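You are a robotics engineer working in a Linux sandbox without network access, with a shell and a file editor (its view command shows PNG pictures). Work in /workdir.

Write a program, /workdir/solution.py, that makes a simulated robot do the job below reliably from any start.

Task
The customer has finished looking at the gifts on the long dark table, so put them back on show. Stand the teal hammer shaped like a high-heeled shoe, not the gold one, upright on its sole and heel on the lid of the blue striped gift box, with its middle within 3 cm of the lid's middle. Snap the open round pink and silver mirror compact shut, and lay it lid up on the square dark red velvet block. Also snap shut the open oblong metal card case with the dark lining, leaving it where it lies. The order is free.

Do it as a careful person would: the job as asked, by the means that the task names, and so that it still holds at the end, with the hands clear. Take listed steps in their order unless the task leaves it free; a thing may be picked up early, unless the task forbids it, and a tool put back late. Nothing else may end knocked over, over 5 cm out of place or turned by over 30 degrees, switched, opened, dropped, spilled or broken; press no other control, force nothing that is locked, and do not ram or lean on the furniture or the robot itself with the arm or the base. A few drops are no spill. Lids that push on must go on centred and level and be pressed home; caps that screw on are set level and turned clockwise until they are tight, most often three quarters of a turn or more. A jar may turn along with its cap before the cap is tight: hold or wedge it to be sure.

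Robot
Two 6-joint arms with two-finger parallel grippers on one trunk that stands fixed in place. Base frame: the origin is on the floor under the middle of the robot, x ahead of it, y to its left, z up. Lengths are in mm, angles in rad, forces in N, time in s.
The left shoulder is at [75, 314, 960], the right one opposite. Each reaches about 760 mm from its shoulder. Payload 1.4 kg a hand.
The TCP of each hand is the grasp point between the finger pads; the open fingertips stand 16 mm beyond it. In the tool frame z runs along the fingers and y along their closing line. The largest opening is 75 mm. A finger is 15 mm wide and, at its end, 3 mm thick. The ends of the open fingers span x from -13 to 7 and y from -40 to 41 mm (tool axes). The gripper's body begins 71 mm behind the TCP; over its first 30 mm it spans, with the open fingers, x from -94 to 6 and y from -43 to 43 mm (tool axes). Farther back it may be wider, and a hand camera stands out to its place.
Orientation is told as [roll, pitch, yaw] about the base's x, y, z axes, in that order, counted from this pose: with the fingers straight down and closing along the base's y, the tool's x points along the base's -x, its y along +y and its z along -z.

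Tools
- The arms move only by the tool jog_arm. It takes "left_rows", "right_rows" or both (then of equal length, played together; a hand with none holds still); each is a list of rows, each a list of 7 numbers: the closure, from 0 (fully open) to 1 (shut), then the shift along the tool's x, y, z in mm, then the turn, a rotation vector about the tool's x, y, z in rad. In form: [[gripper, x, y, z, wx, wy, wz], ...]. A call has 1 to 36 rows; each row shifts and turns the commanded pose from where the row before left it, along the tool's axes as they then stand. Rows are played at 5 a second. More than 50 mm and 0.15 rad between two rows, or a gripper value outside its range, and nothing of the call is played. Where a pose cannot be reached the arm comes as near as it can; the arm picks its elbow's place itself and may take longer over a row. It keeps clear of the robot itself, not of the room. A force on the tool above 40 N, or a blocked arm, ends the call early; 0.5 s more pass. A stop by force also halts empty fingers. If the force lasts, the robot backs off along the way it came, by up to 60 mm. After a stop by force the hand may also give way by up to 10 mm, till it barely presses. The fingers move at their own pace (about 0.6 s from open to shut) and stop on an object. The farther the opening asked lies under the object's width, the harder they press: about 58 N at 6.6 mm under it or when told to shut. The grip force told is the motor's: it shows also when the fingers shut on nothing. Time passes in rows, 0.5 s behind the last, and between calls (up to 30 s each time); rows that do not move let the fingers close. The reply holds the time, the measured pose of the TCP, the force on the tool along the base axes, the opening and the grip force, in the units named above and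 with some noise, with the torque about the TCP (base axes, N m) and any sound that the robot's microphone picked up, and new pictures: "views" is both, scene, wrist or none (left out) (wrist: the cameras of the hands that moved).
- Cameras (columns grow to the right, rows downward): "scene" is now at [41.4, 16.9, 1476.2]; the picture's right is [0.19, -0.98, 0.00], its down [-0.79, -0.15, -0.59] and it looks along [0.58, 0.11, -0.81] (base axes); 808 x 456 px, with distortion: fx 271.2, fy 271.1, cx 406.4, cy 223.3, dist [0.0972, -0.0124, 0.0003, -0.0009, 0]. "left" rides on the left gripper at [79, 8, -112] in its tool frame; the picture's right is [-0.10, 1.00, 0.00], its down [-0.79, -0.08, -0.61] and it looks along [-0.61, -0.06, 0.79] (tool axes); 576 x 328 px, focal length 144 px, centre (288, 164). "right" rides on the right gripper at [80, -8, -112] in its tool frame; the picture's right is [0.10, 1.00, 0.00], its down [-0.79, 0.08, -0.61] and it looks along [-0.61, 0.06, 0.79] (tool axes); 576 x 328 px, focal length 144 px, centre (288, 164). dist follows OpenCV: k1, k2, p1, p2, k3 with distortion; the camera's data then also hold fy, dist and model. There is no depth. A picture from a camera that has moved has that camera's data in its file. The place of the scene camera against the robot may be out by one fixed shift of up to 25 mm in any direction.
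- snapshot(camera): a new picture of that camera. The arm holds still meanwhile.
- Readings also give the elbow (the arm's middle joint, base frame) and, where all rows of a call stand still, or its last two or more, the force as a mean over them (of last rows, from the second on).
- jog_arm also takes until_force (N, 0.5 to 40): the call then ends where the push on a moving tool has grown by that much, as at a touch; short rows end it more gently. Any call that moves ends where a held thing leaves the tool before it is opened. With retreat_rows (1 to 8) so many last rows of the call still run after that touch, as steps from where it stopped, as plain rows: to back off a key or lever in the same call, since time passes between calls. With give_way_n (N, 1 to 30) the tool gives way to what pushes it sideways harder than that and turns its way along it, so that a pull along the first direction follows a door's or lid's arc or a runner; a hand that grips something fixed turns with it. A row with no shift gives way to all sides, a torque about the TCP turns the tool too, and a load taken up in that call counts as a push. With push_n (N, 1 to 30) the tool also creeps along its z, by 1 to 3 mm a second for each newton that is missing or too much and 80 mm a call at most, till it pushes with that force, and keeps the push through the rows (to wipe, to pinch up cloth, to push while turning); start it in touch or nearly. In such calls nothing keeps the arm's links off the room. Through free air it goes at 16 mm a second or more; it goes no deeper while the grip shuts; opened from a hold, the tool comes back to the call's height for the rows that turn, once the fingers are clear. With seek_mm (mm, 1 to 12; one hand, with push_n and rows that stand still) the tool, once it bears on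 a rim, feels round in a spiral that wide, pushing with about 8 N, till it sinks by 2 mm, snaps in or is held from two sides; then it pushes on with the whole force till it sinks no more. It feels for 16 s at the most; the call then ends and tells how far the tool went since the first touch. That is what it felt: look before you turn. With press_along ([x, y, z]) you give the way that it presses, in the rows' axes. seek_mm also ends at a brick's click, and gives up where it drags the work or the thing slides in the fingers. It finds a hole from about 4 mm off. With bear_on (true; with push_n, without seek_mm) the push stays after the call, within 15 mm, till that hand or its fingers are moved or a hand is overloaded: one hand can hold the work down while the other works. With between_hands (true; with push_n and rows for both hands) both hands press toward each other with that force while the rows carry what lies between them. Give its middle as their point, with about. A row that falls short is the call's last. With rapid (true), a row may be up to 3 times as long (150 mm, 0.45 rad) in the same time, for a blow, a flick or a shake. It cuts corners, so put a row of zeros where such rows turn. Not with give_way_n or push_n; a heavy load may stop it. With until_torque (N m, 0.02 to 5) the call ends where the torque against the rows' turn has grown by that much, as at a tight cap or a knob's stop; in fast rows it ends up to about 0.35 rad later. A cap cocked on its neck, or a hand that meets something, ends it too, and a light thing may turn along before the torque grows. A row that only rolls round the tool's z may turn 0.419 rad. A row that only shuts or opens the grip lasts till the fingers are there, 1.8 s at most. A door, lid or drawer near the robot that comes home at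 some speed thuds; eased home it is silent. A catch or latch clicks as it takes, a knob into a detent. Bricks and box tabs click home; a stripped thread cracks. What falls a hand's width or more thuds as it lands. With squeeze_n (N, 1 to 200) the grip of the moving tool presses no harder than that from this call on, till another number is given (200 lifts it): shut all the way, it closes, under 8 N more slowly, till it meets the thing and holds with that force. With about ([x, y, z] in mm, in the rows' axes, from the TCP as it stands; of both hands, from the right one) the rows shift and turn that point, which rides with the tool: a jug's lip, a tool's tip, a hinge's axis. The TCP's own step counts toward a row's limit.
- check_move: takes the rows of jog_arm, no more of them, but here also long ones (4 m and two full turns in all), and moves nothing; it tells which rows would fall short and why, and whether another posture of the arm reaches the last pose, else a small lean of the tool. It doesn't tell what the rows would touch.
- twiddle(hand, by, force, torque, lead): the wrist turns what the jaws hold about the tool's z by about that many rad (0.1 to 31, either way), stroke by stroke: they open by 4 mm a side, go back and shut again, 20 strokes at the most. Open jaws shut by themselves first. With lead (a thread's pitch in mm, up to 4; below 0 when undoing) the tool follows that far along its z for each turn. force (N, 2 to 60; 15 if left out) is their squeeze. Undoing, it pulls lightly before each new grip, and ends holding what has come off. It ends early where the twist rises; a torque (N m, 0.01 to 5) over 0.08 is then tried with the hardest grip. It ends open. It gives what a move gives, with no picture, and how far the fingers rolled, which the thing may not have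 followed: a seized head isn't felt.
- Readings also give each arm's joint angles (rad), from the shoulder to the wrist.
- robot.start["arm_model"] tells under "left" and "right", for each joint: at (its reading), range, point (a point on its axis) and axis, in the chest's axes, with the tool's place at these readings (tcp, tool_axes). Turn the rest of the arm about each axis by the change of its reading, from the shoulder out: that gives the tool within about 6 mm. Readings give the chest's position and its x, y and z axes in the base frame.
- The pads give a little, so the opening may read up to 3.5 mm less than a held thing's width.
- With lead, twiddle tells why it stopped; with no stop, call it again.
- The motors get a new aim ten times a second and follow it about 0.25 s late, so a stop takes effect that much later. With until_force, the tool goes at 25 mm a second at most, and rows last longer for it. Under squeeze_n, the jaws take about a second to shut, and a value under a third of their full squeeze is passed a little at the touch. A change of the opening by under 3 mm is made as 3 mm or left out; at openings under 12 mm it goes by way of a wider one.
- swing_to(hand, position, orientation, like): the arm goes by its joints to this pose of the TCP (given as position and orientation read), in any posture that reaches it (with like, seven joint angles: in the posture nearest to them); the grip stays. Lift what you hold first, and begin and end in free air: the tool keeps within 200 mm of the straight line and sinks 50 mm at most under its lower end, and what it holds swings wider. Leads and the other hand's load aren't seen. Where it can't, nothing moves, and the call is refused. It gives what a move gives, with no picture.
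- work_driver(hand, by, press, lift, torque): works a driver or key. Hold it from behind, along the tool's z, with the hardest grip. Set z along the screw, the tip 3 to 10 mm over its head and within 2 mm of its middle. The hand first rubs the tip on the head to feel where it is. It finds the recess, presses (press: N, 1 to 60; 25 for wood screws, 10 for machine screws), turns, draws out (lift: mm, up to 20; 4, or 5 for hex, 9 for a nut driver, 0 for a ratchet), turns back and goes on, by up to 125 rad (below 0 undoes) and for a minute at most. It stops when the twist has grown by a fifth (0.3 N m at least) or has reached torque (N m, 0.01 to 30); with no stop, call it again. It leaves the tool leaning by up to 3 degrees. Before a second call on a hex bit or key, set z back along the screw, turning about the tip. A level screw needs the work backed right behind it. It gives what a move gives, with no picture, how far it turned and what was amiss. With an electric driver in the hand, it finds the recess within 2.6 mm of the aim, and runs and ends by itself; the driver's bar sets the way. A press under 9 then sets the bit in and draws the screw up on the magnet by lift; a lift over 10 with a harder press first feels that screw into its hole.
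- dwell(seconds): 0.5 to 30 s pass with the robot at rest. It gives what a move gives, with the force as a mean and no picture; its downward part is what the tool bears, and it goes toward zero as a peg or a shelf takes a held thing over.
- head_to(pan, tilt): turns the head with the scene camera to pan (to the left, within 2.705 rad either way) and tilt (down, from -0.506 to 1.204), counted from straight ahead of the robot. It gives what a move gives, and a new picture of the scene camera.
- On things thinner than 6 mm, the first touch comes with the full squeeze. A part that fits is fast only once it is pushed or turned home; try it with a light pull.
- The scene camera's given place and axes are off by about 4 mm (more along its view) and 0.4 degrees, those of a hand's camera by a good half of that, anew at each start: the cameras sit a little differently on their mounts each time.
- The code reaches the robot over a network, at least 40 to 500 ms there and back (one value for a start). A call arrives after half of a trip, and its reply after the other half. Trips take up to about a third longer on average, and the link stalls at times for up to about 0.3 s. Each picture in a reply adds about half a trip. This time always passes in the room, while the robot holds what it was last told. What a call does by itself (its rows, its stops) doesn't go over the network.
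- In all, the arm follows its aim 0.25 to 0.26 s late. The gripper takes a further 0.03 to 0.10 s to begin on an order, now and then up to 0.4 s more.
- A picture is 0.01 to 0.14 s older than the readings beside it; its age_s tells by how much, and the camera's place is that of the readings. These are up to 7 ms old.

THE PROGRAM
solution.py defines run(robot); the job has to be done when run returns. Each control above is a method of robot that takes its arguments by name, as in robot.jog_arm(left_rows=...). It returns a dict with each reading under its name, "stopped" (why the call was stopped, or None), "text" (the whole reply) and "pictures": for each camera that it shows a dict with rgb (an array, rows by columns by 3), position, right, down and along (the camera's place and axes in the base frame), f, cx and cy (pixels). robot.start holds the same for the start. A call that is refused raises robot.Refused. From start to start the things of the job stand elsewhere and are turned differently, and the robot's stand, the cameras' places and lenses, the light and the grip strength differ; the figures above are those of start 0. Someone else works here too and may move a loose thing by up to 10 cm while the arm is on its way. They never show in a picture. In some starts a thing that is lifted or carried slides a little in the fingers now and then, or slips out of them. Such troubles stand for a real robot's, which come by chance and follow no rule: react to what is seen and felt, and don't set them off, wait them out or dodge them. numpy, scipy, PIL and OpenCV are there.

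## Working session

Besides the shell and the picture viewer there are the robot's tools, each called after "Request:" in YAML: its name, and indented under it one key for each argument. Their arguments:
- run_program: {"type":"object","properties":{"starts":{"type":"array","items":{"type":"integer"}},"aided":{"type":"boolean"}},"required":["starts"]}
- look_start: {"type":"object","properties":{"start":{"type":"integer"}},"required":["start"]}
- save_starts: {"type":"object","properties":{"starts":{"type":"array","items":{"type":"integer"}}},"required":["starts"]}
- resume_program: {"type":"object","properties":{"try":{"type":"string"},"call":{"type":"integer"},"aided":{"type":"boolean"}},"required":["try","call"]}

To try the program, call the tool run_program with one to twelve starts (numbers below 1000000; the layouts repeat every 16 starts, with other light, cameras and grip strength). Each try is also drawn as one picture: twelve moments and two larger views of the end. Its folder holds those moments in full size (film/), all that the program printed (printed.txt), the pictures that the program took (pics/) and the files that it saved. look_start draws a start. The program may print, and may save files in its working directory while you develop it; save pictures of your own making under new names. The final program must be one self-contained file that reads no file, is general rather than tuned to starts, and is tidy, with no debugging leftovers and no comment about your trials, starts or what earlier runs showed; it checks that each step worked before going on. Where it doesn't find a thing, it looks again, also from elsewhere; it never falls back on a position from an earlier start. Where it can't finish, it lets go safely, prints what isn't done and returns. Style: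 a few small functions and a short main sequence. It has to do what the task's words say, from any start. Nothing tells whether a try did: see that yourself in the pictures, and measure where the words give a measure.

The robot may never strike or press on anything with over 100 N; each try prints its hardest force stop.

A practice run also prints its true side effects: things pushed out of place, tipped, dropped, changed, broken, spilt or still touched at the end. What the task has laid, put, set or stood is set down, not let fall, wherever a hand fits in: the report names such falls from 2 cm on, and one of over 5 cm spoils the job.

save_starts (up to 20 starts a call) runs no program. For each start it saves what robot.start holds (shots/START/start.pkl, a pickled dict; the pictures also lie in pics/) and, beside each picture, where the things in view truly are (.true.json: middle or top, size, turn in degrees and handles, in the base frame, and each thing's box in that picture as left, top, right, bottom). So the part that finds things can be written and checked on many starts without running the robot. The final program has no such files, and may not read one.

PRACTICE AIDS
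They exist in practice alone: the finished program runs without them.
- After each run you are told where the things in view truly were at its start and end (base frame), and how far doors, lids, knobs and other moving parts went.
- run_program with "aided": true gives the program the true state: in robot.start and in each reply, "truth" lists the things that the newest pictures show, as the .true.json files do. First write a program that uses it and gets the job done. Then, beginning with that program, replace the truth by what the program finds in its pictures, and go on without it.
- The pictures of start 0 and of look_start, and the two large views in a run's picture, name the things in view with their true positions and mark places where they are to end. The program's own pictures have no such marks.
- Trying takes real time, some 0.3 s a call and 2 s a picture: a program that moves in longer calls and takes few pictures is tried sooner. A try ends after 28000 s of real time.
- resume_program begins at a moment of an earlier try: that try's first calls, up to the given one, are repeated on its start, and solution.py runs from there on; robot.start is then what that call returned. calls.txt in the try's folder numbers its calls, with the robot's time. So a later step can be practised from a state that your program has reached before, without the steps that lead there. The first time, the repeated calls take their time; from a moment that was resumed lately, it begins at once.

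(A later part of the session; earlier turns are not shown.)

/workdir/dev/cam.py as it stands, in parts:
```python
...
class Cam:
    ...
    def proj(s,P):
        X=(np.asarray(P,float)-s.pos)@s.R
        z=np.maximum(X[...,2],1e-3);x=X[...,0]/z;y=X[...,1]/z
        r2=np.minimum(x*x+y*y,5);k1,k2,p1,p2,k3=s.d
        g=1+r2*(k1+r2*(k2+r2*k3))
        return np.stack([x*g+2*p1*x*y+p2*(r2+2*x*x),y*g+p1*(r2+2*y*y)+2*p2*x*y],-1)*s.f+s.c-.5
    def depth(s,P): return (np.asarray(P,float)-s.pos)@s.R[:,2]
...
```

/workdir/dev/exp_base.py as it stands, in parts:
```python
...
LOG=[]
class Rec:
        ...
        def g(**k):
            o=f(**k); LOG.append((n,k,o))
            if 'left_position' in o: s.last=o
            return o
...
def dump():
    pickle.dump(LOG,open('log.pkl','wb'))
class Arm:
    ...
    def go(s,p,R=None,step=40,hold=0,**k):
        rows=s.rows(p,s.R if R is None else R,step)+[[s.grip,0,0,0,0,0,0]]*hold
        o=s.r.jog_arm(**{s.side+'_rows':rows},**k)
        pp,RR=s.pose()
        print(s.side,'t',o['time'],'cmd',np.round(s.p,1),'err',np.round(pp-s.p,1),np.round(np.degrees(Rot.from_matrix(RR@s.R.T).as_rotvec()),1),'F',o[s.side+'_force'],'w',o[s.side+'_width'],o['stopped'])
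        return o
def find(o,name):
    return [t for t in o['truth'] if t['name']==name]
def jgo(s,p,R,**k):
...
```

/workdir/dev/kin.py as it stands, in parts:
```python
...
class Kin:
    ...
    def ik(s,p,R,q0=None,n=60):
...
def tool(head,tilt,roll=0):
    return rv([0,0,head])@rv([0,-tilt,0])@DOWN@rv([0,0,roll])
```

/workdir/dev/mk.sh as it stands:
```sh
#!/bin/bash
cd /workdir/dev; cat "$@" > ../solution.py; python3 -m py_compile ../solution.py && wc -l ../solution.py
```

View /workdir/v/a.png

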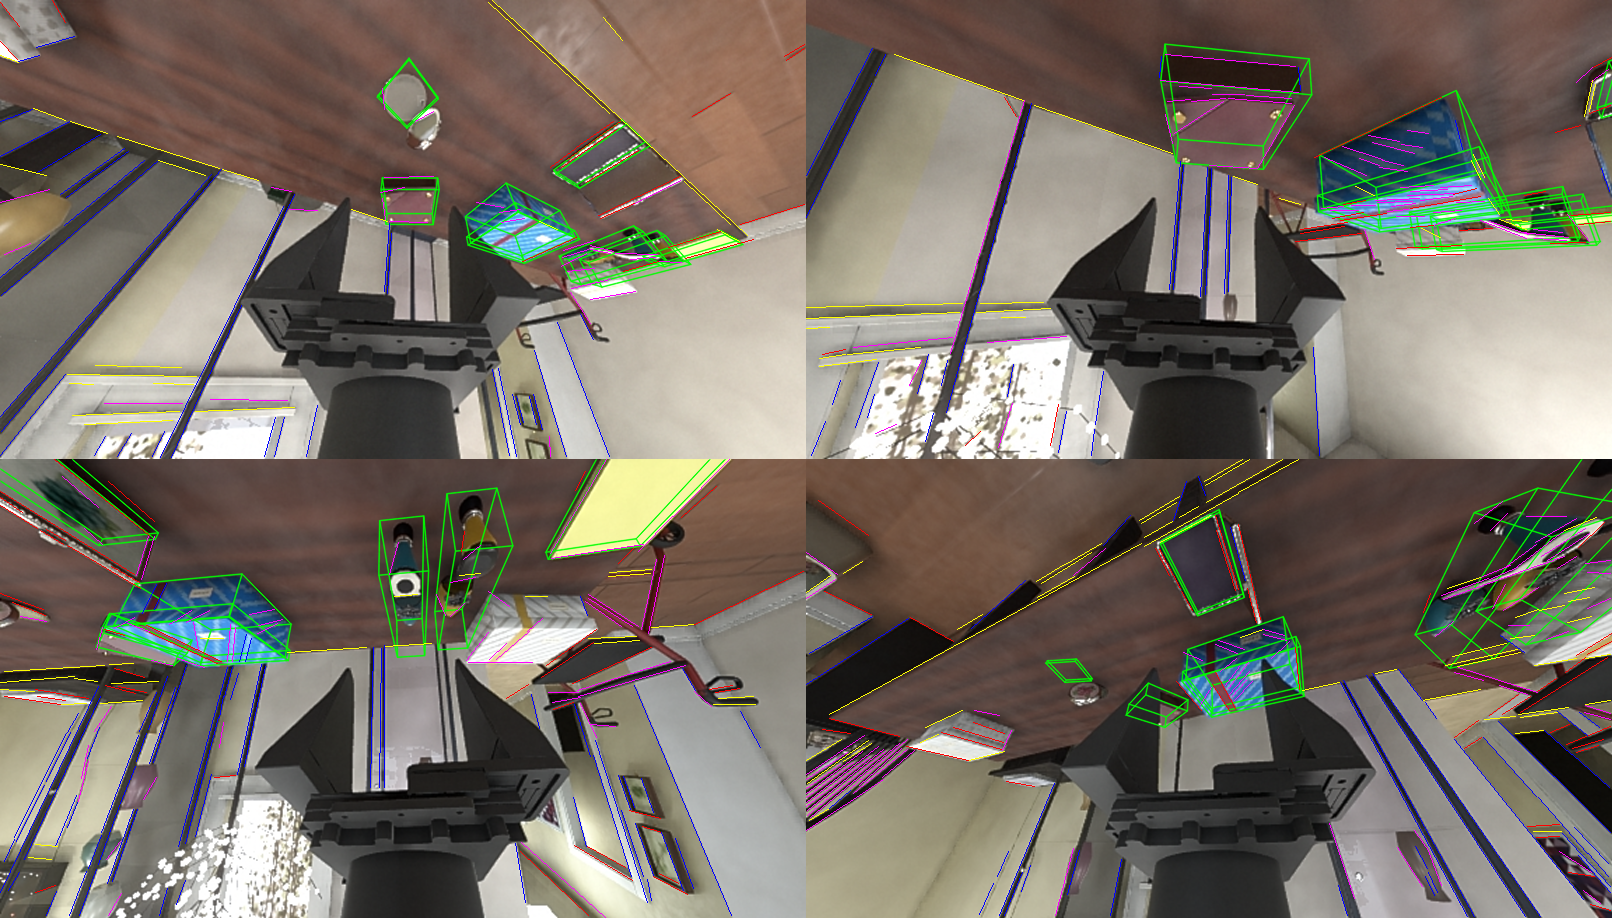

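```bash
cd /workdir/dev && cat >> exp_base.py <<'E'
def tr(o):
    s=''
    for t in o.get('truth',[]):
        if t['name'] in ('mirror compact','card case'): s+=f" {t['name'][:4]} {t['centre']} {t['yaw']} {t['tilt']}"
        if 'lid' in t['name'] and 'now' in t: s+=f" {t['name'][:4]}lid {t['now']}"
    return s+' '+str([v for k,v in o.items() if 'sound' in k or 'hear' in k or 'micro' in k])
def shut_lid(A,name,base,R,r,steps):
    o=A.r.snapshot(camera=A.side)
    lid=find(o,name)[0];b=find(o,base)[0]
    pv=np.array(lid['pivot']);f=np.array(b['centre'])-pv;f[2]=0;f/=np.linalg.norm(f);up=np.array([0,0,1.])
    def tcp(a,d=8):
        a=np.radians(a);return pv+r*(f*np.cos(a)+up*np.sin(a))+d*(-f*np.sin(a)+up*np.cos(a))-16*R[:,2]
    A.grip=1
    A.go(tcp(100,30)+[0,0,50],R,views='wrist');o=A.go(tcp(100,30),views='wrist');print(tr(o))
    for a in steps:
        o=A.go(tcp(a),step=6,views='wrist');print(a,tr(o))
    for d in (0,-6,-12,-18):
        o=A.go(tcp(0,d),step=6,views='wrist');print(d,tr(o))
        if 'click' in o['text']: print(o['text']);break
    o=A.go(tcp(0,70),views='wrist');print(tr(o))
    A.grip=0
E
cat > e2.py <<'E'
def run(robot):
    r=Rec(robot)
    try:
        L=Arm(r,'left');R=Arm(r,'right')
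        h=np.array([522,503,798.]);cc=np.array([380,202,765.]);c=np.array([442,-105,763.]);pl=np.array([601,-16,790.])
        R.jgo(c+[0,0,140],tool(.4,.1),views='wrist')
        shut_lid(R,'pink mirror compact lid','mirror compact',tool(.4,.1),40,[100,85,70,50,30,15,0])
        R.go(R.p+[0,0,60],hold=3,views='wrist')
        R.jgo([200,-580,1020],tool(-1.0,0.2))
        L.jgo(cc+[0,0,150],tool(0,.1),views='wrist')
        shut_lid(L,'teal card case lid','card case',tool(0,.1),52,[100,85,70,50,30,15,0])
        L.go(L.p+[0,0,60],hold=3,views='wrist')
    finally: dump()
E
./mk.sh kin.py exp_base.py e2.py
```

```text
124 ../solution.py
```

Request:
run_program:
  starts: [0]
  aided: true

```text
start 0: the program ran to its end; ended at 50 s after 32 calls; force stops 0; side effects: none; picture: runs/004_start0/film.png
truly, at the start (base frame, mm): shoe hammer middle [522.0, 503.0, 798.0], turned 0.0 degrees; stock box lid middle [540.0, 202.0, 823.0], turned -90.0 degrees; pink mirror compact lid middle [453.0, -72.0, 793.0], turned to 100.1 degrees (shut 0.0, open 115.0); mirror compact middle [442.0, -105.0, 763.0], turned -19.0 degrees; velvet plinth middle [601.0, -16.0, 775.0], turned -152.0 degrees; teal card case lid middle [380.0, 245.0, 803.0], turned to 100.0 degrees (shut 0.0, open 115.0); shoe hammer middle [505.0, 572.0, 798.0], turned 0.0 degrees; card case middle [380.0, 202.0, 765.0], turned -90.0 degrees; velvet corner middle [589.0, -58.0, 791.0], turned to 14.0 degrees (shut 0.0, open 26.0); order pad middle [420.0, 726.0, 766.0], turned -86.0 degrees; stock box middle [540.0, 202.0, 794.0], turned -90.0 degrees
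truly, at the end (base frame, mm): shoe hammer middle [522.0, 503.0, 798.0], turned 0.0 degrees; stock box lid middle [540.0, 202.0, 823.0], turned -90.0 degrees; pink mirror compact lid middle [439.0, -124.0, 770.0], turned to -0.0 degrees (shut 0.0, open 115.0); mirror compact middle [439.0, -123.0, 763.0], turned -12.0 degrees; velvet plinth middle [601.0, -16.0, 775.0], turned -152.0 degrees; teal card case lid middle [380.0, 200.0, 773.0], turned to -0.0 degrees (shut 0.0, open 115.0); card case middle [380.0, 200.0, 765.0], turned -90.0 degrees; stock box middle [540.0, 202.0, 794.0], turned -90.0 degrees; velvet corner middle [589.0, -58.0, 791.0], turned to 14.0 degrees (shut 0.0, open 26.0); stock box lid middle [500.0, -526.0, 815.0], turned -89.0 degrees; stock box middle [500.0, -526.0, 790.0], turned -89.0 degrees; shoe hammer middle [505.0, 572.0, 798.0], turned 0.0 degrees
truly, parts that move: pink mirror compact lid turns from 0 (shut) to 115 (open) degrees: 100.1 at the start, -0 to 100.1 on the way, -0 at the end; teal card case lid turns from 0 (shut) to 115 (open) degrees: 100 at the start, -0 to 100 on the way, -0 at the end; velvet corner turns from 0 (shut) to 26 (open) degrees: 14 at the start, 14 to 14 on the way, 14 at the end
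] F [-2.0, 1.9, 0.0] w 0.0 None
85  pinklid -0.0 mirr [439.0, -123.0, 763.0] -12.0 0 teallid 89.2 card [380.0, 201.0, 765.0] -90.0 0 []
left t 39.0 cmd [378.4 225.7 837.5] err [-1.6  1.7  1.9] [ 0.   0.1 -0.3] F [-3.4, 2.0, -1.4] w 0.0 None
70  pinklid -0.0 mirr [439.0, -123.0, 763.0] -12.0 0 teallid 78.6 card [380.0, 200.0, 765.0] -90.0 0 []
left t 40.7 cmd [378.4 208.7 830.9] err [-2.5  1.2  1.9] [ 0.   0.2 -0.3] F [-4.6, 1.7, 0.4] w 0.0 None
50  pinklid -0.0 mirr [439.0, -123.0, 763.0] -12.0 0 teallid 58.6 card [380.0, 200.0, 765.0] -90.0 0 []
left t 42.4 cmd [378.4 195.  818.8] err [-2.1  1.   2.8] [-0.1  0.1 -0.4] F [-3.1, 0.5, 1.4] w 0.0 None
30  pinklid -0.0 mirr [439.0, -123.0, 763.0] -12.0 0 teallid 38.4 card [380.0, 200.0, 765.0] -90.0 0 []
left t 43.9 cmd [378.4 187.8 807.1] err [-0.1  0.7  3.4] [-0.2 -0.1 -0.3] F [-1.9, 0.6, 1.8] w 0.0 None
15  pinklid -0.0 mirr [439.0, -123.0, 763.0] -12.0 0 teallid 23.0 card [380.0, 200.0, 765.0] -90.0 0 []
left t 45.4 cmd [378.4 184.  793.9] err [ 2.1 -0.3  4.5] [-0.3 -0.3 -0.2] F [-0.3, 0.6, 1.3] w 0.0 None
0  pinklid -0.0 mirr [439.0, -123.0, 763.0] -12.0 0 teallid 7.1 card [380.0, 200.0, 765.0] -90.0 0 []
left t 46.6 cmd [378.4 184.  785.9] err [ 2.4 -1.3  6.2] [-0.4 -0.4 -0.3] F [1.4, -1.0, 3.4] w 0.0 None
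0  pinklid -0.0 mirr [439.0, -123.0, 763.0] -12.0 0 teallid -0.0 card [381.0, 200.0, 765.0] -90.0 0 ['click']
time: 46.6
left_position: [380.8, 182.7, 792.1]
left_orientation: [-0.007, -0.107, -0.004]
left_force: [1.4, -1.0, 3.4]
left_moment: [-0.05, 0.04, -0.03]
left_width: 0.0
left_finger_force: 43.7
left_joint angles: [0.323, 0.539, 0.0, 1.909, 0.588, 1.599, 0.318]
left_elbow: [208.2, 251.1, 1186.1]
right_position: [201.5, -582.2, 1018.0]
right_orientation: [-0.002, -0.199, -1.002]
right_force: [1.6, -2.1, 0.2]
right_moment: [-0.04, -0.01, 0.01]
right_width: 74.9
right_finger_force: 0.0
right_joint angles: [-1.101, 0.161, 0.0, 1.484, 1.299, 1.553, -0.098]
right_elbow: [88.1, -356.0, 1220.9]
left joints allow a turn about the tool's z of: [2.443, -1.745]
chest position: [0.1, -0.1, 959.9]
chest axes: [[1.0, 0.0, 0.0], [0.0, 1.0, 0.0], [0.0, 0.0, 1.0]]
head pan, tilt: [0.192, 0.937]
heard: click
left t 47.9 cmd [378.4 184.  855.9] err [-2.   0.8 -4.1] [ 0.   0.9 -0.2] F [-2.6, 0.9, -2.1] w 0.0 None
 pinklid -0.0 mirr [439.0, -123.0, 763.0] -12.0 0 teallid -0.0 card [380.0, 200.0, 765.0] -90.0 0 []
left t 49.8 cmd [378.4 184.  915.9] err [-1.7  1.1 -5.6] [ 0.1  0.9 -0.2] F [0.3, 0.1, -1.7] w 74.9 None
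```

```bash
cd /workdir; cat runs/004_start0/printed.txt | cut -c1-190 | grep -v '^left_\|^right_\|^chest\|^head' | head -48
```

```text
right t 2.5 cmd [ 442. -105.  903.] err [-2.3 -0.7  3.1] [-0.  -0.1 -0.2] F [-10.2, -4.6, -2.4] None []
right t 4.1 cmd [461.9 -46.3 867.1] err [ 0.3 -0.2  5. ] [ 0.5 -0.5 -0.1] F [-11.4, -7.8, -1.2] w 0.0 None
right t 5.4 cmd [461.9 -46.3 817.1] err [1.7 0.9 6.2] [ 0.5 -0.7  0. ] F [5.0, 2.5, 0.5] w 0.0 None
 pinklid 100.1 mirr [442.0, -105.0, 763.0] -19.0 0 teallid 100.0 card [380.0, 202.0, 765.0] -90.0 0 []
right t 7.1 cmd [454.6 -66.7 820.9] err [-2.   2.5 -5.4] [-0.3  0.5 -0.1] F [5.9, 4.5, -1.0] w 0.0 None
100  pinklid 94.1 mirr [442.0, -109.0, 763.0] -19.0 0 teallid 100.0 card [380.0, 202.0, 765.0] -90.0 0 []
right t 8.4 cmd [451.  -76.4 823.5] err [-2.   1.8 -5.4] [-0.5  0.5 -0.1] F [5.5, 4.6, 0.0] w 0.0 None
85  pinklid 88.3 mirr [441.0, -114.0, 763.0] -17.0 0 teallid 100.0 card [380.0, 202.0, 765.0] -90.0 0 []
right t 9.7 cmd [447.4 -86.4 823.2] err [-1.9  1.8 -4.3] [-0.4  0.4 -0.1] F [5.1, 4.4, -0.3] w 0.0 None
70  pinklid 80.2 mirr [440.0, -117.0, 763.0] -16.0 0 teallid 100.0 card [380.0, 202.0, 765.0] -90.0 0 []
right t 11.2 cmd [442.9 -99.  818.7] err [-1.3  1.5 -4.2] [-0.4  0.3 -0.1] F [5.5, 3.2, -0.3] w 0.0 None
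50  pinklid 65.5 mirr [439.0, -123.0, 763.0] -12.0 0 teallid 100.0 card [380.0, 202.0, 765.0] -90.0 0 []
right t 12.7 cmd [ 439.2 -109.5  809.8] err [-1.6  1.2 -4.6] [-0.5  0.5 -0.1] F [3.3, 3.3, -0.7] w 0.0 None
30  pinklid 36.6 mirr [439.0, -123.0, 763.0] -12.0 0 teallid 100.0 card [380.0, 202.0, 765.0] -90.0 0 []
right t 14.0 cmd [ 437.1 -115.   801. ] err [-1.3  0.4 -4. ] [-0.6  0.4 -0.2] F [4.4, 3.0, -0.7] w 0.0 None
15  pinklid 14.4 mirr [439.0, -123.0, 763.0] -12.0 0 teallid 100.0 card [380.0, 202.0, 765.0] -90.0 0 []
right t 15.3 cmd [ 436.  -118.3  790.9] err [-1.6  0.6 -0.9] [-0.4  0.3 -0.1] F [3.9, 2.6, 1.1] w 0.0 None
0  pinklid -0.0 mirr [439.0, -123.0, 763.0] -12.0 0 teallid 100.0 card [380.0, 202.0, 765.0] -90.0 0 ['click']
right t 16.5 cmd [ 436.  -118.3  782.9] err [-1.5  0.6  6.8] [-0.4  0.3 -0.1] F [3.4, 2.8, 2.9] w 0.0 None
0  pinklid -0.0 mirr [439.0, -123.0, 763.0] -12.0 0 teallid 100.0 card [380.0, 202.0, 765.0] -90.0 0 []
right t 17.6 cmd [ 436.  -118.3  776.9] err [-1.4  0.6 12.4] [-0.4  0.3 -0.1] F [3.9, 1.7, 6.6] w 0.0 None
-6  pinklid -0.0 mirr [439.0, -123.0, 763.0] -12.0 0 teallid 100.0 card [380.0, 202.0, 765.0] -90.0 0 []
right t 18.7 cmd [ 436.  -118.3  770.9] err [-1.3  0.6 18.1] [-0.4  0.3 -0.1] F [4.2, 2.0, 9.1] w 0.0 None
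-12  pinklid -0.0 mirr [439.0, -123.0, 763.0] -12.0 0 teallid 100.0 card [380.0, 202.0, 765.0] -90.0 0 []
right t 19.8 cmd [ 436.  -118.3  764.9] err [-1.3  0.7 23.8] [-0.4  0.2 -0.1] F [2.8, 2.2, 11.4] w 0.0 None
-18  pinklid -0.0 mirr [439.0, -123.0, 763.0] -12.0 0 teallid 100.0 card [380.0, 202.0, 765.0] -90.0 0 []
right t 21.3 cmd [ 436.  -118.3  852.9] err [-1.6  0.4 -5.5] [-0.4  0.3 -0.1] F [0.3, 0.6, -2.5] w 0.0 None
 pinklid -0.0 mirr [439.0, -123.0, 763.0] -12.0 0 teallid 100.0 card [380.0, 202.0, 765.0] -90.0 0 []
right t 23.2 cmd [ 436.  -118.3  912.9] err [-2.2 -1.  -7.4] [-0.6  1.  -0.1] F [-0.6, -0.4, -2.3] w 74.9 None
right t 28.0 cmd [ 200. -580. 1020.] err [ 2.5 -3.1 -2.1] [-0.2  0.2  0.1] F [1.3, -2.3, 1.4] None []
left t 31.4 cmd [380. 202. 915.] err [ 0.5 -0.1  3.5] [-0.3 -0.4 -0.1] F [-3.4, 3.1, -0.8] None []
left t 33.1 cmd [378.4 274.6 881.9] err [ 0.6 -0.8 -0.8] [ 0.4  0.5 -0.1] F [6.7, -1.2, -0.8] w 0.0 None
left t 34.4 cmd [378.4 274.6 831.9] err [ 1.3 -0.1  3.8] [ 0.4 -0.5 -0.1] F [0.0, -1.2, 2.1] w 0.0 None
 pinklid -0.0 mirr [439.0, -123.0, 763.0] -12.0 0 teallid 100.0 card [380.0, 202.0, 765.0] -90.0 0 []
left t 36.0 cmd [378.4 252.9 835.7] err [-2.1  1.6 -0. ] [ 0.1 -0.1 -0.3] F [-3.7, 1.3, 0.7] w 0.0 None
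100  pinklid -0.0 mirr [439.0, -123.0, 763.0] -12.0 0 teallid 99.2 card [380.0, 202.0, 765.0] -90.0 0 []
left t 37.5 cmd [378.4 239.4 838.4] err [-1.4  1.8  0.7] [-0.  -0.1 -0.3] F [-2.0, 1.9, 0.0] w 0.0 None
85  pinklid -0.0 mirr [439.0, -123.0, 763.0] -12.0 0 teallid 89.2 card [380.0, 201.0, 765.0] -90.0 0 []
left t 39.0 cmd [378.4 225.7 837.5] err [-1.6  1.7  1.9] [ 0.   0.1 -0.3] F [-3.4, 2.0, -1.4] w 0.0 None
70  pinklid -0.0 mirr [439.0, -123.0, 763.0] -12.0 0 teallid 78.6 card [380.0, 200.0, 765.0] -90.0 0 []
left t 40.7 cmd [378.4 208.7 830.9] err [-2.5  1.2  1.9] [ 0.   0.2 -0.3] F [-4.6, 1.7, 0.4] w 0.0 None
50  pinklid -0.0 mirr [439.0, -123.0, 763.0] -12.0 0 teallid 58.6 card [380.0, 200.0, 765.0] -90.0 0 []
left t 42.4 cmd [378.4 195.  818.8] err [-2.1  1.   2.8] [-0.1  0.1 -0.4] F [-3.1, 0.5, 1.4] w 0.0 None
30  pinklid -0.0 mirr [439.0, -123.0, 763.0] -12.0 0 teallid 38.4 card [380.0, 200.0, 765.0] -90.0 0 []
left t 43.9 cmd [378.4 187.8 807.1] err [-0.1  0.7  3.4] [-0.2 -0.1 -0.3] F [-1.9, 0.6, 1.8] w 0.0 None
15  pinklid -0.0 mirr [439.0, -123.0, 763.0] -12.0 0 teallid 23.0 card [380.0, 200.0, 765.0] -90.0 0 []
left t 45.4 cmd [378.4 184.  793.9] err [ 2.1 -0.3  4.5] [-0.3 -0.3 -0.2] F [-0.3, 0.6, 1.3] w 0.0 None
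0  pinklid -0.0 mirr [439.0, -123.0, 763.0] -12.0 0 teallid 7.1 card [380.0, 200.0, 765.0] -90.0 0 []
```

```bash
cd /workdir/dev && cat > e3.py <<'E'
def gather(r):
    T={}
    for n,k,o in LOG:
        for t in o.get('truth',[]): T[(t['name'],round(t['centre'][1]/30))]=t
    return list(T.values())
def reach(A,p,head,tilt,roll=0):
    for t in np.arange(tilt,1.3,.05):
        q,e=A.k.ik(np.array(p,float),tool(head,t,roll))
        if e<1 and q[2]>.35 and (q>A.k.rng[:,0]+.05).all() and (q<A.k.rng[:,1]-.05).all(): return tool(head,t,roll)
def visit(A,p,dh,tilt,views='wrist'):
    R=reach(A,p,np.arctan2(p[1]-A.k.pt[0][1],p[0]-60)+dh,tilt)
    if R is not None: A.jgo(p,R,views=views)
def run(robot):
    r=Rec(robot)
    try:
        L=Arm(r,'left');R=Arm(r,'right')
        L.jgo([150,600,1020],tool(1.25,0.2)); R.jgo([150,-600,1020],tool(-1.25,0.2))
        for pan in(.45,0,-.4): o=r.head_to(pan=pan,tilt=0.95)
        o=r.head_to(pan=0,tilt=0.95)
        T=gather(r);g=lambda n:[t for t in T if t['name']==n]
        h=np.array(min(g('shoe hammer'),key=lambda t:t['centre'][1])['centre']);b=np.array([t for t in g('stock box lid') if t['size'][0]==168][0]['centre'])
        c=np.array(g('mirror compact')[0]['centre']);pl=np.array(g('velvet plinth')[0]['centre']);cc=np.array(g('card case')[0]['centre'])
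        visit(R,c+[-60,-30,200],0,.1);visit(R,c+[0,0,140],0,.1);visit(R,c+[30,10,110],0,.1);visit(R,c+[0,30,120],-.7,.1);visit(R,c+[0,-30,120],.7,.1)
        visit(R,pl+[-40,0,150],0,.2);visit(R,pl+[-10,0,100],0,.2)
        R.jgo([150,-600,1020],tool(-1.25,0.2))
        visit(L,h+[-80,0,170],0,.2);visit(L,h+[-20,0,110],0,.2);visit(L,h+[0,-10,90],1.1,.2);visit(L,h+[0,10,90],-1.1,.2)
        visit(L,b+[-60,20,170],0,.2);visit(L,b+[-20,20,100],-.4,.3)
        visit(L,cc+[0,0,190],0,.1);visit(L,cc+[20,0,130],0,.1);visit(L,cc+[0,20,130],.6,.1)
    finally: dump()
E
./mk.sh kin.py exp_base.py e3.py; sed -i "s/^    print(s.side,'t',o\['time'\]/    0 and print(s.side,'t',o['time']/" ../solution.py
```

```text
140 ../solution.py
```

Request:
run_program:
  starts: [1,2,3,4,7,10,11,13]
  aided: true

```text
start 1: the program ran to its end; ended at 62 s after 23 calls; force stops 0; side effects: none; picture: runs/005_start1/film.png
truly, at the start (base frame, mm): shoe hammer middle [414.0, 474.0, 798.0], turned 0.0 degrees; stock box lid middle [540.0, 183.0, 823.0], turned -90.0 degrees; pink mirror compact lid middle [438.0, -18.0, 793.0], turned to 100.1 degrees (shut 0.0, open 115.0); mirror compact middle [429.0, -52.0, 763.0], turned -14.0 degrees; velvet plinth middle [541.0, -115.0, 775.0], turned -160.0 degrees; teal card case lid middle [380.0, 226.0, 803.0], turned to 100.0 degrees (shut 0.0, open 115.0); card case middle [380.0, 183.0, 765.0], turned -90.0 degrees; velvet corner middle [523.0, -154.0, 791.0], turned to 14.0 degrees (shut 0.0, open 26.0); stock box middle [540.0, 183.0, 794.0], turned -90.0 degrees
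truly, at the end (base frame, mm): shoe hammer middle [414.0, 474.0, 798.0], turned 0.0 degrees; stock box lid middle [540.0, 183.0, 823.0], turned -90.0 degrees; pink mirror compact lid middle [438.0, -18.0, 793.0], turned to 100.1 degrees (shut 0.0, open 115.0); mirror compact middle [429.0, -52.0, 763.0], turned -14.0 degrees; velvet plinth middle [541.0, -115.0, 775.0], turned -160.0 degrees; teal card case lid middle [380.0, 226.0, 803.0], turned to 100.0 degrees (shut 0.0, open 115.0); card case middle [380.0, 183.0, 765.0], turned -90.0 degrees; stock box middle [540.0, 183.0, 794.0], turned -90.0 degrees; shoe hammer middle [505.0, 553.0, 798.0], turned 0.0 degrees; velvet corner middle [523.0, -154.0, 791.0], turned to 14.0 degrees (shut 0.0, open 26.0); stock box lid middle [500.0, -526.0, 815.0], turned -89.0 degrees; stock box middle [500.0, -526.0, 790.0], turned -89.0 degrees
truly, parts that move: pink mirror compact lid turns from 0 (shut) to 115 (open) degrees: 100.1 at the start, 100.1 to 100.1 on the way, 100.1 at the end; teal card case lid turns from 0 (shut) to 115 (open) degrees: 100 at the start, 100 to 100 on the way, 100 at the end; velvet corner turns from 0 (shut) to 26 (open) degrees: 14 at the start, 14 to 14 on the way, 14 at the end; brass tack slides from 0 (shut) to 9 (open) mm: 0 at the start, 0 to 0 on the way, 0 at the end

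start 2: the program ran to its end; ended at 63 s after 23 calls; force stops 0; side effects: none; picture: runs/005_start2/film.png
truly, at the start (base frame, mm): shoe hammer middle [572.0, 263.0, 798.0], turned 0.0 degrees; stock box lid middle [612.0, 80.0, 823.0], turned -90.0 degrees; pink mirror compact lid middle [396.0, -294.0, 793.0], turned to 100.1 degrees (shut 0.0, open 115.0); mirror compact middle [426.0, -276.0, 763.0], turned 120.0 degrees; velvet plinth middle [593.0, -186.0, 775.0], turned 154.0 degrees; teal card case lid middle [452.0, 123.0, 803.0], turned to 100.0 degrees (shut 0.0, open 115.0); shoe hammer middle [577.0, 450.0, 798.0], turned 0.0 degrees; velvet corner middle [552.0, -200.0, 791.0], turned to 14.0 degrees (shut 0.0, open 26.0); card case middle [452.0, 80.0, 765.0], turned -90.0 degrees; order pad middle [420.0, 726.0, 766.0], turned -86.0 degrees
truly, at the end (base frame, mm): shoe hammer middle [572.0, 263.0, 798.0], turned 0.0 degrees; stock box lid middle [612.0, 80.0, 823.0], turned -90.0 degrees; pink mirror compact lid middle [396.0, -294.0, 793.0], turned to 100.1 degrees (shut 0.0, open 115.0); mirror compact middle [426.0, -276.0, 763.0], turned 120.0 degrees; velvet plinth middle [593.0, -186.0, 775.0], turned 154.0 degrees; teal card case lid middle [452.0, 123.0, 803.0], turned to 100.0 degrees (shut 0.0, open 115.0); card case middle [452.0, 80.0, 765.0], turned -90.0 degrees; stock box middle [612.0, 80.0, 794.0], turned -90.0 degrees; velvet corner middle [552.0, -200.0, 791.0], turned to 14.0 degrees (shut 0.0, open 26.0); shoe hammer middle [577.0, 450.0, 798.0], turned 0.0 degrees; stock box lid middle [500.0, -526.0, 815.0], turned -89.0 degrees; stock box middle [500.0, -526.0, 790.0], turned -89.0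 degrees
truly, parts that move: pink mirror compact lid turns from 0 (shut) to 115 (open) degrees: 100.1 at the start, 100.1 to 100.1 on the way, 100.1 at the end; teal card case lid turns from 0 (shut) to 115 (open) degrees: 100 at the start, 100 to 100 on the way, 100 at the end; velvet corner turns from 0 (shut) to 26 (open) degrees: 14 at the start, 14 to 14 on the way, 14 at the end; brass tack slides from 0 (shut) to 9 (open) mm: 0 at the start, 0 to 0 on the way, 0 at the end

start 3: the program ran to its end; ended at 56 s after 21 calls; force stops 0; side effects: none; picture: runs/005_start3/film.png
truly, at the start (base frame, mm): shoe hammer middle [686.0, 121.0, 798.0], turned 0.0 degrees; stock box lid middle [640.0, -66.0, 823.0], turned -90.0 degrees; pink mirror compact lid middle [546.0, -388.0, 793.0], turned to 100.1 degrees (shut 0.0, open 115.0); mirror compact middle [513.0, -378.0, 763.0], turned -107.0 degrees; velvet plinth middle [714.0, -361.0, 775.0], turned 146.0 degrees; teal card case lid middle [480.0, -23.0, 803.0], turned to 100.0 degrees (shut 0.0, open 115.0); shoe hammer middle [605.0, 304.0, 798.0], turned 0.0 degrees; card case middle [480.0, -66.0, 765.0], turned -90.0 degrees; stock box lid middle [600.0, -526.0, 815.0], turned -89.0 degrees
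truly, at the end (base frame, mm): shoe hammer middle [686.0, 121.0, 798.0], turned 0.0 degrees; stock box lid middle [640.0, -66.0, 823.0], turned -90.0 degrees; pink mirror compact lid middle [546.0, -388.0, 793.0], turned to 100.1 degrees (shut 0.0, open 115.0); mirror compact middle [513.0, -378.0, 763.0], turned -107.0 degrees; velvet plinth middle [714.0, -361.0, 775.0], turned 146.0 degrees; teal card case lid middle [480.0, -23.0, 803.0], turned to 100.0 degrees (shut 0.0, open 115.0); card case middle [480.0, -66.0, 765.0], turned -90.0 degrees; stock box middle [640.0, -66.0, 794.0], turned -90.0 degrees; shoe hammer middle [605.0, 304.0, 798.0], turned 0.0 degrees; velvet corner middle [671.0, -369.0, 791.0], turned to 14.0 degrees (shut 0.0, open 26.0)
truly, parts that move: pink mirror compact lid turns from 0 (shut) to 115 (open) degrees: 100.1 at the start, 100.1 to 100.1 on the way, 100.1 at the end; teal card case lid turns from 0 (shut) to 115 (open) degrees: 100 at the start, 100 to 100 on the way, 100 at the end; velvet corner turns from 0 (shut) to 26 (open) degrees: 14 at the start, 14 to 14 on the way, 14 at the end; brass tack slides from 0 (shut) to 9 (open) mm: 0 at the start, 0 to 0 on the way, 0 at the end

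start 4: the program ran to its end; ended at 65 s after 21 calls; force stops 0; side effects: none; picture: runs/005_start4/film.png
truly, at the start (base frame, mm): shoe hammer middle [688.0, 261.0, 798.0], turned 0.0 degrees; stock box lid middle [660.0, 80.0, 823.0], turned -90.0 degrees; pink mirror compact lid middle [431.0, -142.0, 793.0], turned to 100.1 degrees (shut 0.0, open 115.0); mirror compact middle [421.0, -109.0, 763.0], turned -163.0 degrees; velvet plinth middle [639.0, -123.0, 775.0], turned 58.0 degrees; teal card case lid middle [500.0, 123.0, 803.0], turned to 100.0 degrees (shut 0.0, open 115.0); card case middle [500.0, 80.0, 765.0], turned -90.0 degrees; velvet corner middle [629.0, -81.0, 791.0], turned to 14.0 degrees (shut 0.0, open 26.0); shoe hammer middle [625.0, 450.0, 798.0], turned 0.0 degrees; order pad middle [470.0, 726.0, 766.0], turned -86.0 degrees
truly, at the end (base frame, mm): shoe hammer middle [688.0, 261.0, 798.0], turned 0.0 degrees; stock box lid middle [660.0, 80.0, 823.0], turned -90.0 degrees; pink mirror compact lid middle [431.0, -142.0, 793.0], turned to 100.1 degrees (shut 0.0, open 115.0); mirror compact middle [421.0, -109.0, 763.0], turned -163.0 degrees; velvet plinth middle [639.0, -123.0, 775.0], turned 58.0 degrees; teal card case lid middle [500.0, 123.0, 803.0], turned to 100.0 degrees (shut 0.0, open 115.0); card case middle [500.0, 80.0, 765.0], turned -90.0 degrees; stock box middle [660.0, 80.0, 794.0], turned -90.0 degrees; velvet corner middle [629.0, -81.0, 791.0], turned to 14.0 degrees (shut 0.0, open 26.0); shoe hammer middle [625.0, 450.0, 798.0], turned 0.0 degrees; stock box lid middle [550.0, -526.0, 815.0], turned -89.0 degrees
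truly, parts that move: pink mirror compact lid turns from 0 (shut) to 115 (open) degrees: 100.1 at the start, 100.1 to 100.1 on the way, 100.1 at the end; teal card case lid turns from 0 (shut) to 115 (open) degrees: 100 at the start, 100 to 100 on the way, 100 at the end; velvet corner turns from 0 (shut) to 26 (open) degrees: 14 at the start, 14 to 14 on the way, 14 at the end; brass tack slides from 0 (shut) to 9 (open) mm: 0 at the start, 0 to 0 on the way, 0 at the end

start 7: the program ran to its end; ended at 69 s after 23 calls; force stops 0; side effects: none; picture: runs/005_start7/film.png
truly, at the start (base frame, mm): shoe hammer middle [594.0, 478.0, 798.0], turned 0.0 degrees; stock box lid middle [590.0, 202.0, 823.0], turned -90.0 degrees; pink mirror compact lid middle [465.0, -21.0, 793.0], turned to 100.1 degrees (shut 0.0, open 115.0); mirror compact middle [434.0, -4.0, 763.0], turned -119.0 degrees; velvet plinth middle [684.0, -126.0, 775.0], turned -169.0 degrees; teal card case lid middle [430.0, 245.0, 803.0], turned to 100.0 degrees (shut 0.0, open 115.0); shoe hammer middle [555.0, 572.0, 798.0], turned 0.0 degrees; card case middle [430.0, 202.0, 765.0], turned -90.0 degrees; order pad middle [470.0, 776.0, 766.0], turned -86.0 degrees
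truly, at the end (base frame, mm): shoe hammer middle [594.0, 478.0, 798.0], turned 0.0 degrees; stock box lid middle [590.0, 202.0, 823.0], turned -90.0 degrees; pink mirror compact lid middle [465.0, -21.0, 793.0], turned to 100.1 degrees (shut 0.0, open 115.0); mirror compact middle [434.0, -4.0, 763.0], turned -119.0 degrees; velvet plinth middle [684.0, -126.0, 775.0], turned -169.0 degrees; teal card case lid middle [430.0, 245.0, 803.0], turned to 100.0 degrees (shut 0.0, open 115.0); card case middle [430.0, 202.0, 765.0], turned -90.0 degrees; stock box middle [590.0, 202.0, 794.0], turned -90.0 degrees; shoe hammer middle [555.0, 572.0, 798.0], turned 0.0 degrees
truly, parts that move: pink mirror compact lid turns from 0 (shut) to 115 (open) degrees: 100.1 at the start, 100.1 to 100.1 on the way, 100.1 at the end; teal card case lid turns from 0 (shut) to 115 (open) degrees: 100 at the start, 100 to 100 on the way, 100 at the end; velvet corner turns from 0 (shut) to 26 (open) degrees: 14 at the start, 14 to 14 on the way, 14 at the end; brass tack slides from 0 (shut) to 9 (open) mm: 0 at the start, 0 to 0 on the way, 0 at the end

start 10: the program ran to its end; ended at 62 s after 23 calls; force stops 2, the hardest at 40 N; side effects: none; picture: runs/005_start10/film.png
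truly, at the start (base frame, mm): shoe hammer middle [568.0, 239.0, 798.0], turned 0.0 degrees; stock box lid middle [590.0, 17.0, 823.0], turned -90.0 degrees; pink mirror compact lid middle [462.0, -101.0, 793.0], turned to 100.1 degrees (shut 0.0, open 115.0); mirror compact middle [495.0, -114.0, 763.0], turned 68.0 degrees; velvet plinth middle [590.0, -288.0, 775.0], turned 70.0 degrees; teal card case lid middle [430.0, 60.0, 803.0], turned to 100.0 degrees (shut 0.0, open 115.0); shoe hammer middle [555.0, 387.0, 798.0], turned 0.0 degrees; card case middle [430.0, 17.0, 765.0], turned -90.0 degrees; velvet corner middle [572.0, -249.0, 791.0], turned to 14.0 degrees (shut 0.0, open 26.0); stock box middle [590.0, 17.0, 794.0], turned -90.0 degrees; stock box lid middle [550.0, -476.0, 815.0], turned -89.0 degrees
truly, at the end (base frame, mm): shoe hammer middle [568.0, 239.0, 798.0], turned 0.0 degrees; stock box lid middle [590.0, 17.0, 823.0], turned -90.0 degrees; pink mirror compact lid middle [462.0, -101.0, 793.0], turned to 100.1 degrees (shut 0.0, open 115.0); mirror compact middle [495.0, -114.0, 763.0], turned 68.0 degrees; velvet plinth middle [590.0, -288.0, 775.0], turned 70.0 degrees; teal card case lid middle [430.0, 60.0, 803.0], turned to 100.0 degrees (shut 0.0, open 115.0); card case middle [430.0, 17.0, 765.0], turned -90.0 degrees; stock box middle [590.0, 17.0, 794.0], turned -90.0 degrees; shoe hammer middle [555.0, 387.0, 798.0], turned 0.0 degrees; velvet corner middle [572.0, -249.0, 791.0], turned to 14.0 degrees (shut 0.0, open 26.0)
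truly, parts that move: pink mirror compact lid turns from 0 (shut) to 115 (open) degrees: 100.1 at the start, 100.1 to 100.1 on the way, 100.1 at the end; teal card case lid turns from 0 (shut) to 115 (open) degrees: 100 at the start, 100 to 100 on the way, 100 at the end; velvet corner turns from 0 (shut) to 26 (open) degrees: 14 at the start, 14 to 14 on the way, 14 at the end; brass tack slides from 0 (shut) to 9 (open) mm: 0 at the start, 0 to 0 on the way, 0 at the end

start 11: the program ran to its end; ended at 64 s after 23 calls; force stops 0; side effects: none; picture: runs/005_start11/film.png
truly, at the start (base frame, mm): shoe hammer middle [541.0, 379.0, 798.0], turned 0.0 degrees; stock box lid middle [678.0, 80.0, 823.0], turned -90.0 degrees; pink mirror compact lid middle [618.0, -178.0, 793.0], turned to 100.1 degrees (shut 0.0, open 115.0); mirror compact middle [603.0, -146.0, 763.0], turned -155.0 degrees; velvet plinth middle [687.0, -290.0, 775.0], turned 52.0 degrees; teal card case lid middle [518.0, 123.0, 803.0], turned to 100.0 degrees (shut 0.0, open 115.0); shoe hammer middle [643.0, 450.0, 798.0], turned 0.0 degrees; card case middle [518.0, 80.0, 765.0], turned -90.0 degrees; order pad middle [470.0, 726.0, 766.0], turned -86.0 degrees; velvet corner middle [682.0, -247.0, 791.0], turned to 14.0 degrees (shut 0.0, open 26.0)
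truly, at the end (base frame, mm): shoe hammer middle [459.0, 426.0, 798.0], turned -17.0 degrees; stock box lid middle [678.0, 80.0, 823.0], turned -90.0 degrees; pink mirror compact lid middle [618.0, -178.0, 793.0], turned to 100.1 degrees (shut 0.0, open 115.0); mirror compact middle [603.0, -146.0, 763.0], turned -155.0 degrees; velvet plinth middle [687.0, -290.0, 775.0], turned 52.0 degrees; teal card case lid middle [518.0, 123.0, 803.0], turned to 100.0 degrees (shut 0.0, open 115.0); card case middle [518.0, 80.0, 765.0], turned -90.0 degrees; stock box middle [678.0, 80.0, 794.0], turned -90.0 degrees; shoe hammer middle [643.0, 450.0, 798.0], turned 0.0 degrees; velvet corner middle [682.0, -247.0, 791.0], turned to 14.0 degrees (shut 0.0, open 26.0); stock box lid middle [550.0, -526.0, 815.0], turned -89.0 degrees
truly, parts that move: pink mirror compact lid turns from 0 (shut) to 115 (open) degrees: 100.1 at the start, 100.1 to 100.1 on the way, 100.1 at the end; teal card case lid turns from 0 (shut) to 115 (open) degrees: 100 at the start, 100 to 100 on the way, 100 at the end; velvet corner turns from 0 (shut) to 26 (open) degrees: 14 at the start, 14 to 14 on the way, 14 at the end; brass tack slides from 0 (shut) to 9 (open) mm: 0 at the start, 0 to 0 on the way, 0 at the end

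start 13: the program ran to its end; ended at 69 s after 23 calls; force stops 0; side effects: none; picture: runs/005_start13/film.png
truly, at the start (base frame, mm): shoe hammer middle [573.0, 205.0, 798.0], turned 0.0 degrees; stock box lid middle [723.0, 80.0, 823.0], turned -90.0 degrees; pink mirror compact lid middle [629.0, -27.0, 793.0], turned to 100.1 degrees (shut 0.0, open 115.0); mirror compact middle [594.0, -30.0, 763.0], turned -85.0 degrees; velvet plinth middle [698.0, -154.0, 775.0], turned 101.0 degrees; teal card case lid middle [563.0, 123.0, 803.0], turned to 100.0 degrees (shut 0.0, open 115.0); card case middle [563.0, 80.0, 765.0], turned -90.0 degrees; order pad middle [520.0, 726.0, 766.0], turned -86.0 degrees; shoe hammer middle [688.0, 450.0, 798.0], turned 0.0 degrees
truly, at the end (base frame, mm): shoe hammer middle [573.0, 205.0, 798.0], turned 0.0 degrees; stock box lid middle [723.0, 80.0, 823.0], turned -90.0 degrees; pink mirror compact lid middle [629.0, -27.0, 793.0], turned to 100.1 degrees (shut 0.0, open 115.0); mirror compact middle [594.0, -30.0, 763.0], turned -85.0 degrees; velvet plinth middle [698.0, -154.0, 775.0], turned 101.0 degrees; teal card case lid middle [563.0, 123.0, 803.0], turned to 100.0 degrees (shut 0.0, open 115.0); card case middle [563.0, 80.0, 765.0], turned -90.0 degrees; stock box middle [723.0, 80.0, 794.0], turned -90.0 degrees; velvet corner middle [662.0, -130.0, 791.0], turned to 14.0 degrees (shut 0.0, open 26.0); shoe hammer middle [688.0, 450.0, 798.0], turned 0.0 degrees
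truly, parts that move: pink mirror compact lid turns from 0 (shut) to 115 (open) degrees: 100.1 at the start, 100.1 to 100.1 on the way, 100.1 at the end; teal card case lid turns from 0 (shut) to 115 (open) degrees: 100 at the start, 100 to 100 on the way, 100 at the end; velvet corner turns from 0 (shut) to 26 (open) degrees: 14 at the start, 14 to 14 on the way, 14 at the end; brass tack slides from 0 (shut) to 9 (open) mm: 0 at the start, 0 to 0 on the way, 0 at the end
```

```bash
ls /workdir/runs; df -h /workdir | tail -1; du -sh /workdir/runs
```

```text
002_start0
003_start0
004_start0
005_start1
005_start10
005_start11
005_start13
005_start2
005_start3
005_start4
005_start7
/dev/vda        252G  1.7G   80G   3% /
301M	/workdir/runs
```

```bash
cd /workdir; python3 -c "
import pickle
L=pickle.load(open('runs/005_start10/log.pkl','rb'))
for i,(n,k,o) in enumerate(L):
    if o['stopped']: print(i,n,o['time'],L[i-1][2]['right_position'],L[i-1][2]['left_position'],len(k.get('left_rows',k.get('right_rows'))),list(k),o['stopped'],'\n',o['text'])
L=pickle.load(open('runs/005_start11/log.pkl','rb'))
for i,(n,k,o) in enumerate(L):
    print(i,o['time'],o['left_position'],[(t['centre'],t['yaw']) for t in o['truth'] if 'hammer' in t['name']])
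" | cut -c1-250
```

```text
19 jog_arm 54.7 [150.8, -601.6, 1020.5] [593.7, 246.2, 887.0] 14 ['left_rows', 'views'] stopped in row 12 (left hand): the force on the tool passed its limit at 40 N (the readings are from after the stop); the commanded pose is now the measured one 
 time: 54.7
left_position: [549.5, 94.5, 919.2]
left_orientation: [0.038, -0.337, -0.714]
left_force: [11.9, -5.6, 1.8]
left_moment: [0.02, 0.1, 0.0]
left_width: 75.0
left_finger_force: 0.0
left_joint angles: [0.401, 1.056, 0.0, 0.471, 1.281, 1.506, -0.295]
left_elbow: [289.9, 202.1, 1089.9]
right_position: [151.0, -601.8, 1020.3]
right_orientation: [-0.003, -0.202, -1.252]
right_force: [1.3, -0.4, 0.3]
right_moment: [0.03, 0.01, 0.01]
right_width: 75.0
right_finger_force: 0.1
right_joint angles: [-1.274, 0.159, 0.0, 1.477, 1.304, 1.571, -0.023]
right_elbow: [77.9, -359.1, 1221.2]
left joints allow a turn about the tool's z of: [1.745, -2.443]
chest position: [-0.1, 0.1, 960.0]
chest axes: [[1.0, 0.0, -0.0001], [0.0, 1.0, 0.0], [0.0001, 0.0, 1.0]]
head pan, tilt: [-0.002, 0.948]
stops so far: 1, the hardest at 40 N
stopped in row 12 (left hand): the force on the tool passed its limit at 40 N (the readings are from after the stop); the commanded pose is now the measured one
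20 jog_arm 56.3 [151.0, -601.8, 1020.3] [549.5, 94.5, 919.2] 5 ['left_rows', 'views'] stopped in row 4 (left hand): the force on the tool passed its limit at 40 N (the readings are from after the stop); the commanded pose is now the measured one 
 time: 56.3
left_position: [549.2, 101.9, 859.4]
left_orientation: [-0.042, -0.275, -0.868]
left_force: [-8.5, 3.2, -6.8]
left_moment: [-0.02, 0.0, 0.02]
left_width: 75.0
left_finger_force: 0.2
left_joint angles: [0.37, 1.171, 0.0, 0.478, 1.269, 1.403, -0.485]
left_elbow: [305.1, 205.0, 1062.8]
right_position: [151.2, -601.8, 1020.3]
right_orientation: [-0.003, -0.202, -1.252]
right_force: [0.3, 0.0, -0.2]
right_moment: [-0.01, 0.0, -0.02]
right_width: 75.0
right_finger_force: 0.0
right_joint angles: [-1.274, 0.159, 0.0, 1.477, 1.304, 1.571, -0.023]
right_elbow: [77.9, -359.1, 1221.2]
left joints allow a turn about the tool's z of: [1.571, -0.349]
chest position: [-0.1, 0.1, 960.0]
chest axes: [[1.0, 0.0, 0.0], [0.0, 1.0, 0.0], [0.0, 0.0, 1.0]]
head pan, tilt: [-0.002, 0.948]
stops so far: 2, the hardest at 40 N
stopped in row 4 (left hand): the force on the tool passed its limit at 40 N (the readings are from after the stop); the commanded pose is now the measured one
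0 0.0 [265.7, 454.5, 993.0] [([541.0, 379.0, 798.0], 0.0), ([643.0, 450.0, 798.0], 0.0)]
1 2.7 [149.3, 596.7, 1020.6] [([541.0, 379.0, 798.0], 0.0)]
2 7.9 [149.4, 597.0, 1020.9] [([541.0, 379.0, 798.0], 0.0)]
3 9.4 [149.1, 597.4, 1020.8] [([541.0, 379.0, 798.0], 0.0)]
4 10.8 [149.1, 597.5, 1020.8] [([541.0, 379.0, 798.0], 0.0)]
5 12.2 [149.1, 597.5, 1020.8] [([541.0, 379.0, 798.0], 0.0)]
6 13.7 [149.1, 597.6, 1020.8] [([541.0, 379.0, 798.0], 0.0)]
7 18.7 [149.6, 597.9, 1021.0] [([541.0, 379.0, 798.0], 0.0)]
8 20.2 [149.4, 597.9, 1021.0] [([541.0, 379.0, 798.0], 0.0)]
9 21.6 [149.5, 597.9, 1021.0] [([541.0, 379.0, 798.0], 0.0)]
10 24.1 [149.4, 597.9, 1020.9] [([541.0, 379.0, 798.0], 0.0)]
11 28.4 [149.4, 597.9, 1020.9] [([541.0, 379.0, 798.0], 0.0)]
12 31.0 [149.4, 597.9, 1020.8] [([541.0, 379.0, 798.0], 0.0)]
13 32.3 [149.4, 597.9, 1020.8] [([541.0, 379.0, 798.0], 0.0)]
14 38.4 [149.4, 597.9, 1020.8] [([541.0, 379.0, 798.0], 0.0)]
15 41.8 [457.4, 379.0, 969.4] [([541.0, 379.0, 798.0], 0.0), ([643.0, 450.0, 798.0], 0.0)]
16 43.3 [517.1, 377.0, 909.2] [([541.0, 379.0, 798.0], 0.0), ([643.0, 450.0, 798.0], 0.0)]
17 46.7 [539.9, 370.1, 890.4] [([485.0, 411.0, 798.0], -14.0), ([643.0, 450.0, 798.0], 0.0)]
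18 52.9 [539.3, 391.1, 887.3] [([459.0, 426.0, 798.0], -17.0), ([643.0, 450.0, 798.0], 0.0)]
19 56.5 [619.8, 99.2, 996.6] [([459.0, 426.0, 798.0], -17.0), ([643.0, 450.0, 798.0], 0.0)]
20 58.3 [655.5, 96.6, 918.6] [([459.0, 426.0, 798.0], -17.0), ([643.0, 450.0, 798.0], 0.0)]
21 60.4 [519.7, 82.4, 949.2] [([459.0, 426.0, 798.0], -17.0), ([643.0, 450.0, 798.0], 0.0)]
22 61.7 [537.3, 78.5, 895.6] [([459.0, 426.0, 798.0], -17.0), ([643.0, 450.0, 798.0], 0.0)]
23 64.0 [515.2, 96.8, 892.8] [([459.0, 426.0, 798.0], -17.0), ([643.0, 450.0, 798.0], 0.0)]
```

```bash
cd /workdir/dev && cat > data.py <<'E'
import pickle,glob,os
from cam import *
def load(run): return pickle.load(open(f'/workdir/runs/{run}/log.pkl','rb'))
def shots(run,camname):
    T={}
    L=load(run)
    for n,k,o in L:
        for t in o.get('truth',[]): T.setdefault(key(t,o),t)
    for i,(n,k,o) in enumerate(L):
        for t in o.get('truth',[]): T[key(t,o)]=t
        if camname in o.get('pictures',{}): yield i,o,dict(T)
def key(t,o):
    n=t['name']
    if n=='shoe hammer':
        hs=[x for x in o['truth'] if x['name']==n]
        return 'teal' if t is hs[0] else 'gold'
    if n=='stock box lid' and t['size'][0]!=168 or n=='stock box' and t['size'][0]!=160: return 'other '+n
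    return n
def crop(cam,P,half,sc,out=None):
    u=cam.proj(P);h=half*cam.f[0]/max(cam.depth(P),50)
    n=out or int(2*h*sc);s=n/(2*h)
    M=np.array([[s,0,n/2-s*u[0]],[0,s,n/2-s*u[1]]])
    return cv2.warpAffine(cam.img[...,::-1],M,(n,n),flags=cv2.INTER_CUBIC),M
RUNS=['005_start%d'%s for s in(1,2,3,4,7,10,11,13)]
E
cat > c1.py <<'E'
from data import *
rows=[]
for run in RUNS:
    row=[]
    for i,o,T in shots(run,'scene'):
        if i in(5,6): row.append(crop(Cam(o['pictures']['scene']),np.array(T['mirror compact']['centre'])+[0,0,15],65,0,200)[0])
    for i,o,T in list(shots(run,'right'))[1:6]:
        row.append(crop(Cam(o['pictures']['right']),np.array(T['mirror compact']['centre'])+[0,0,15],65,0,200)[0])
    rows.append(np.hstack(row))
cv2.imwrite('../v/a.png',np.vstack(rows))
E
python3 c1.py
```

```text
(no output)
```

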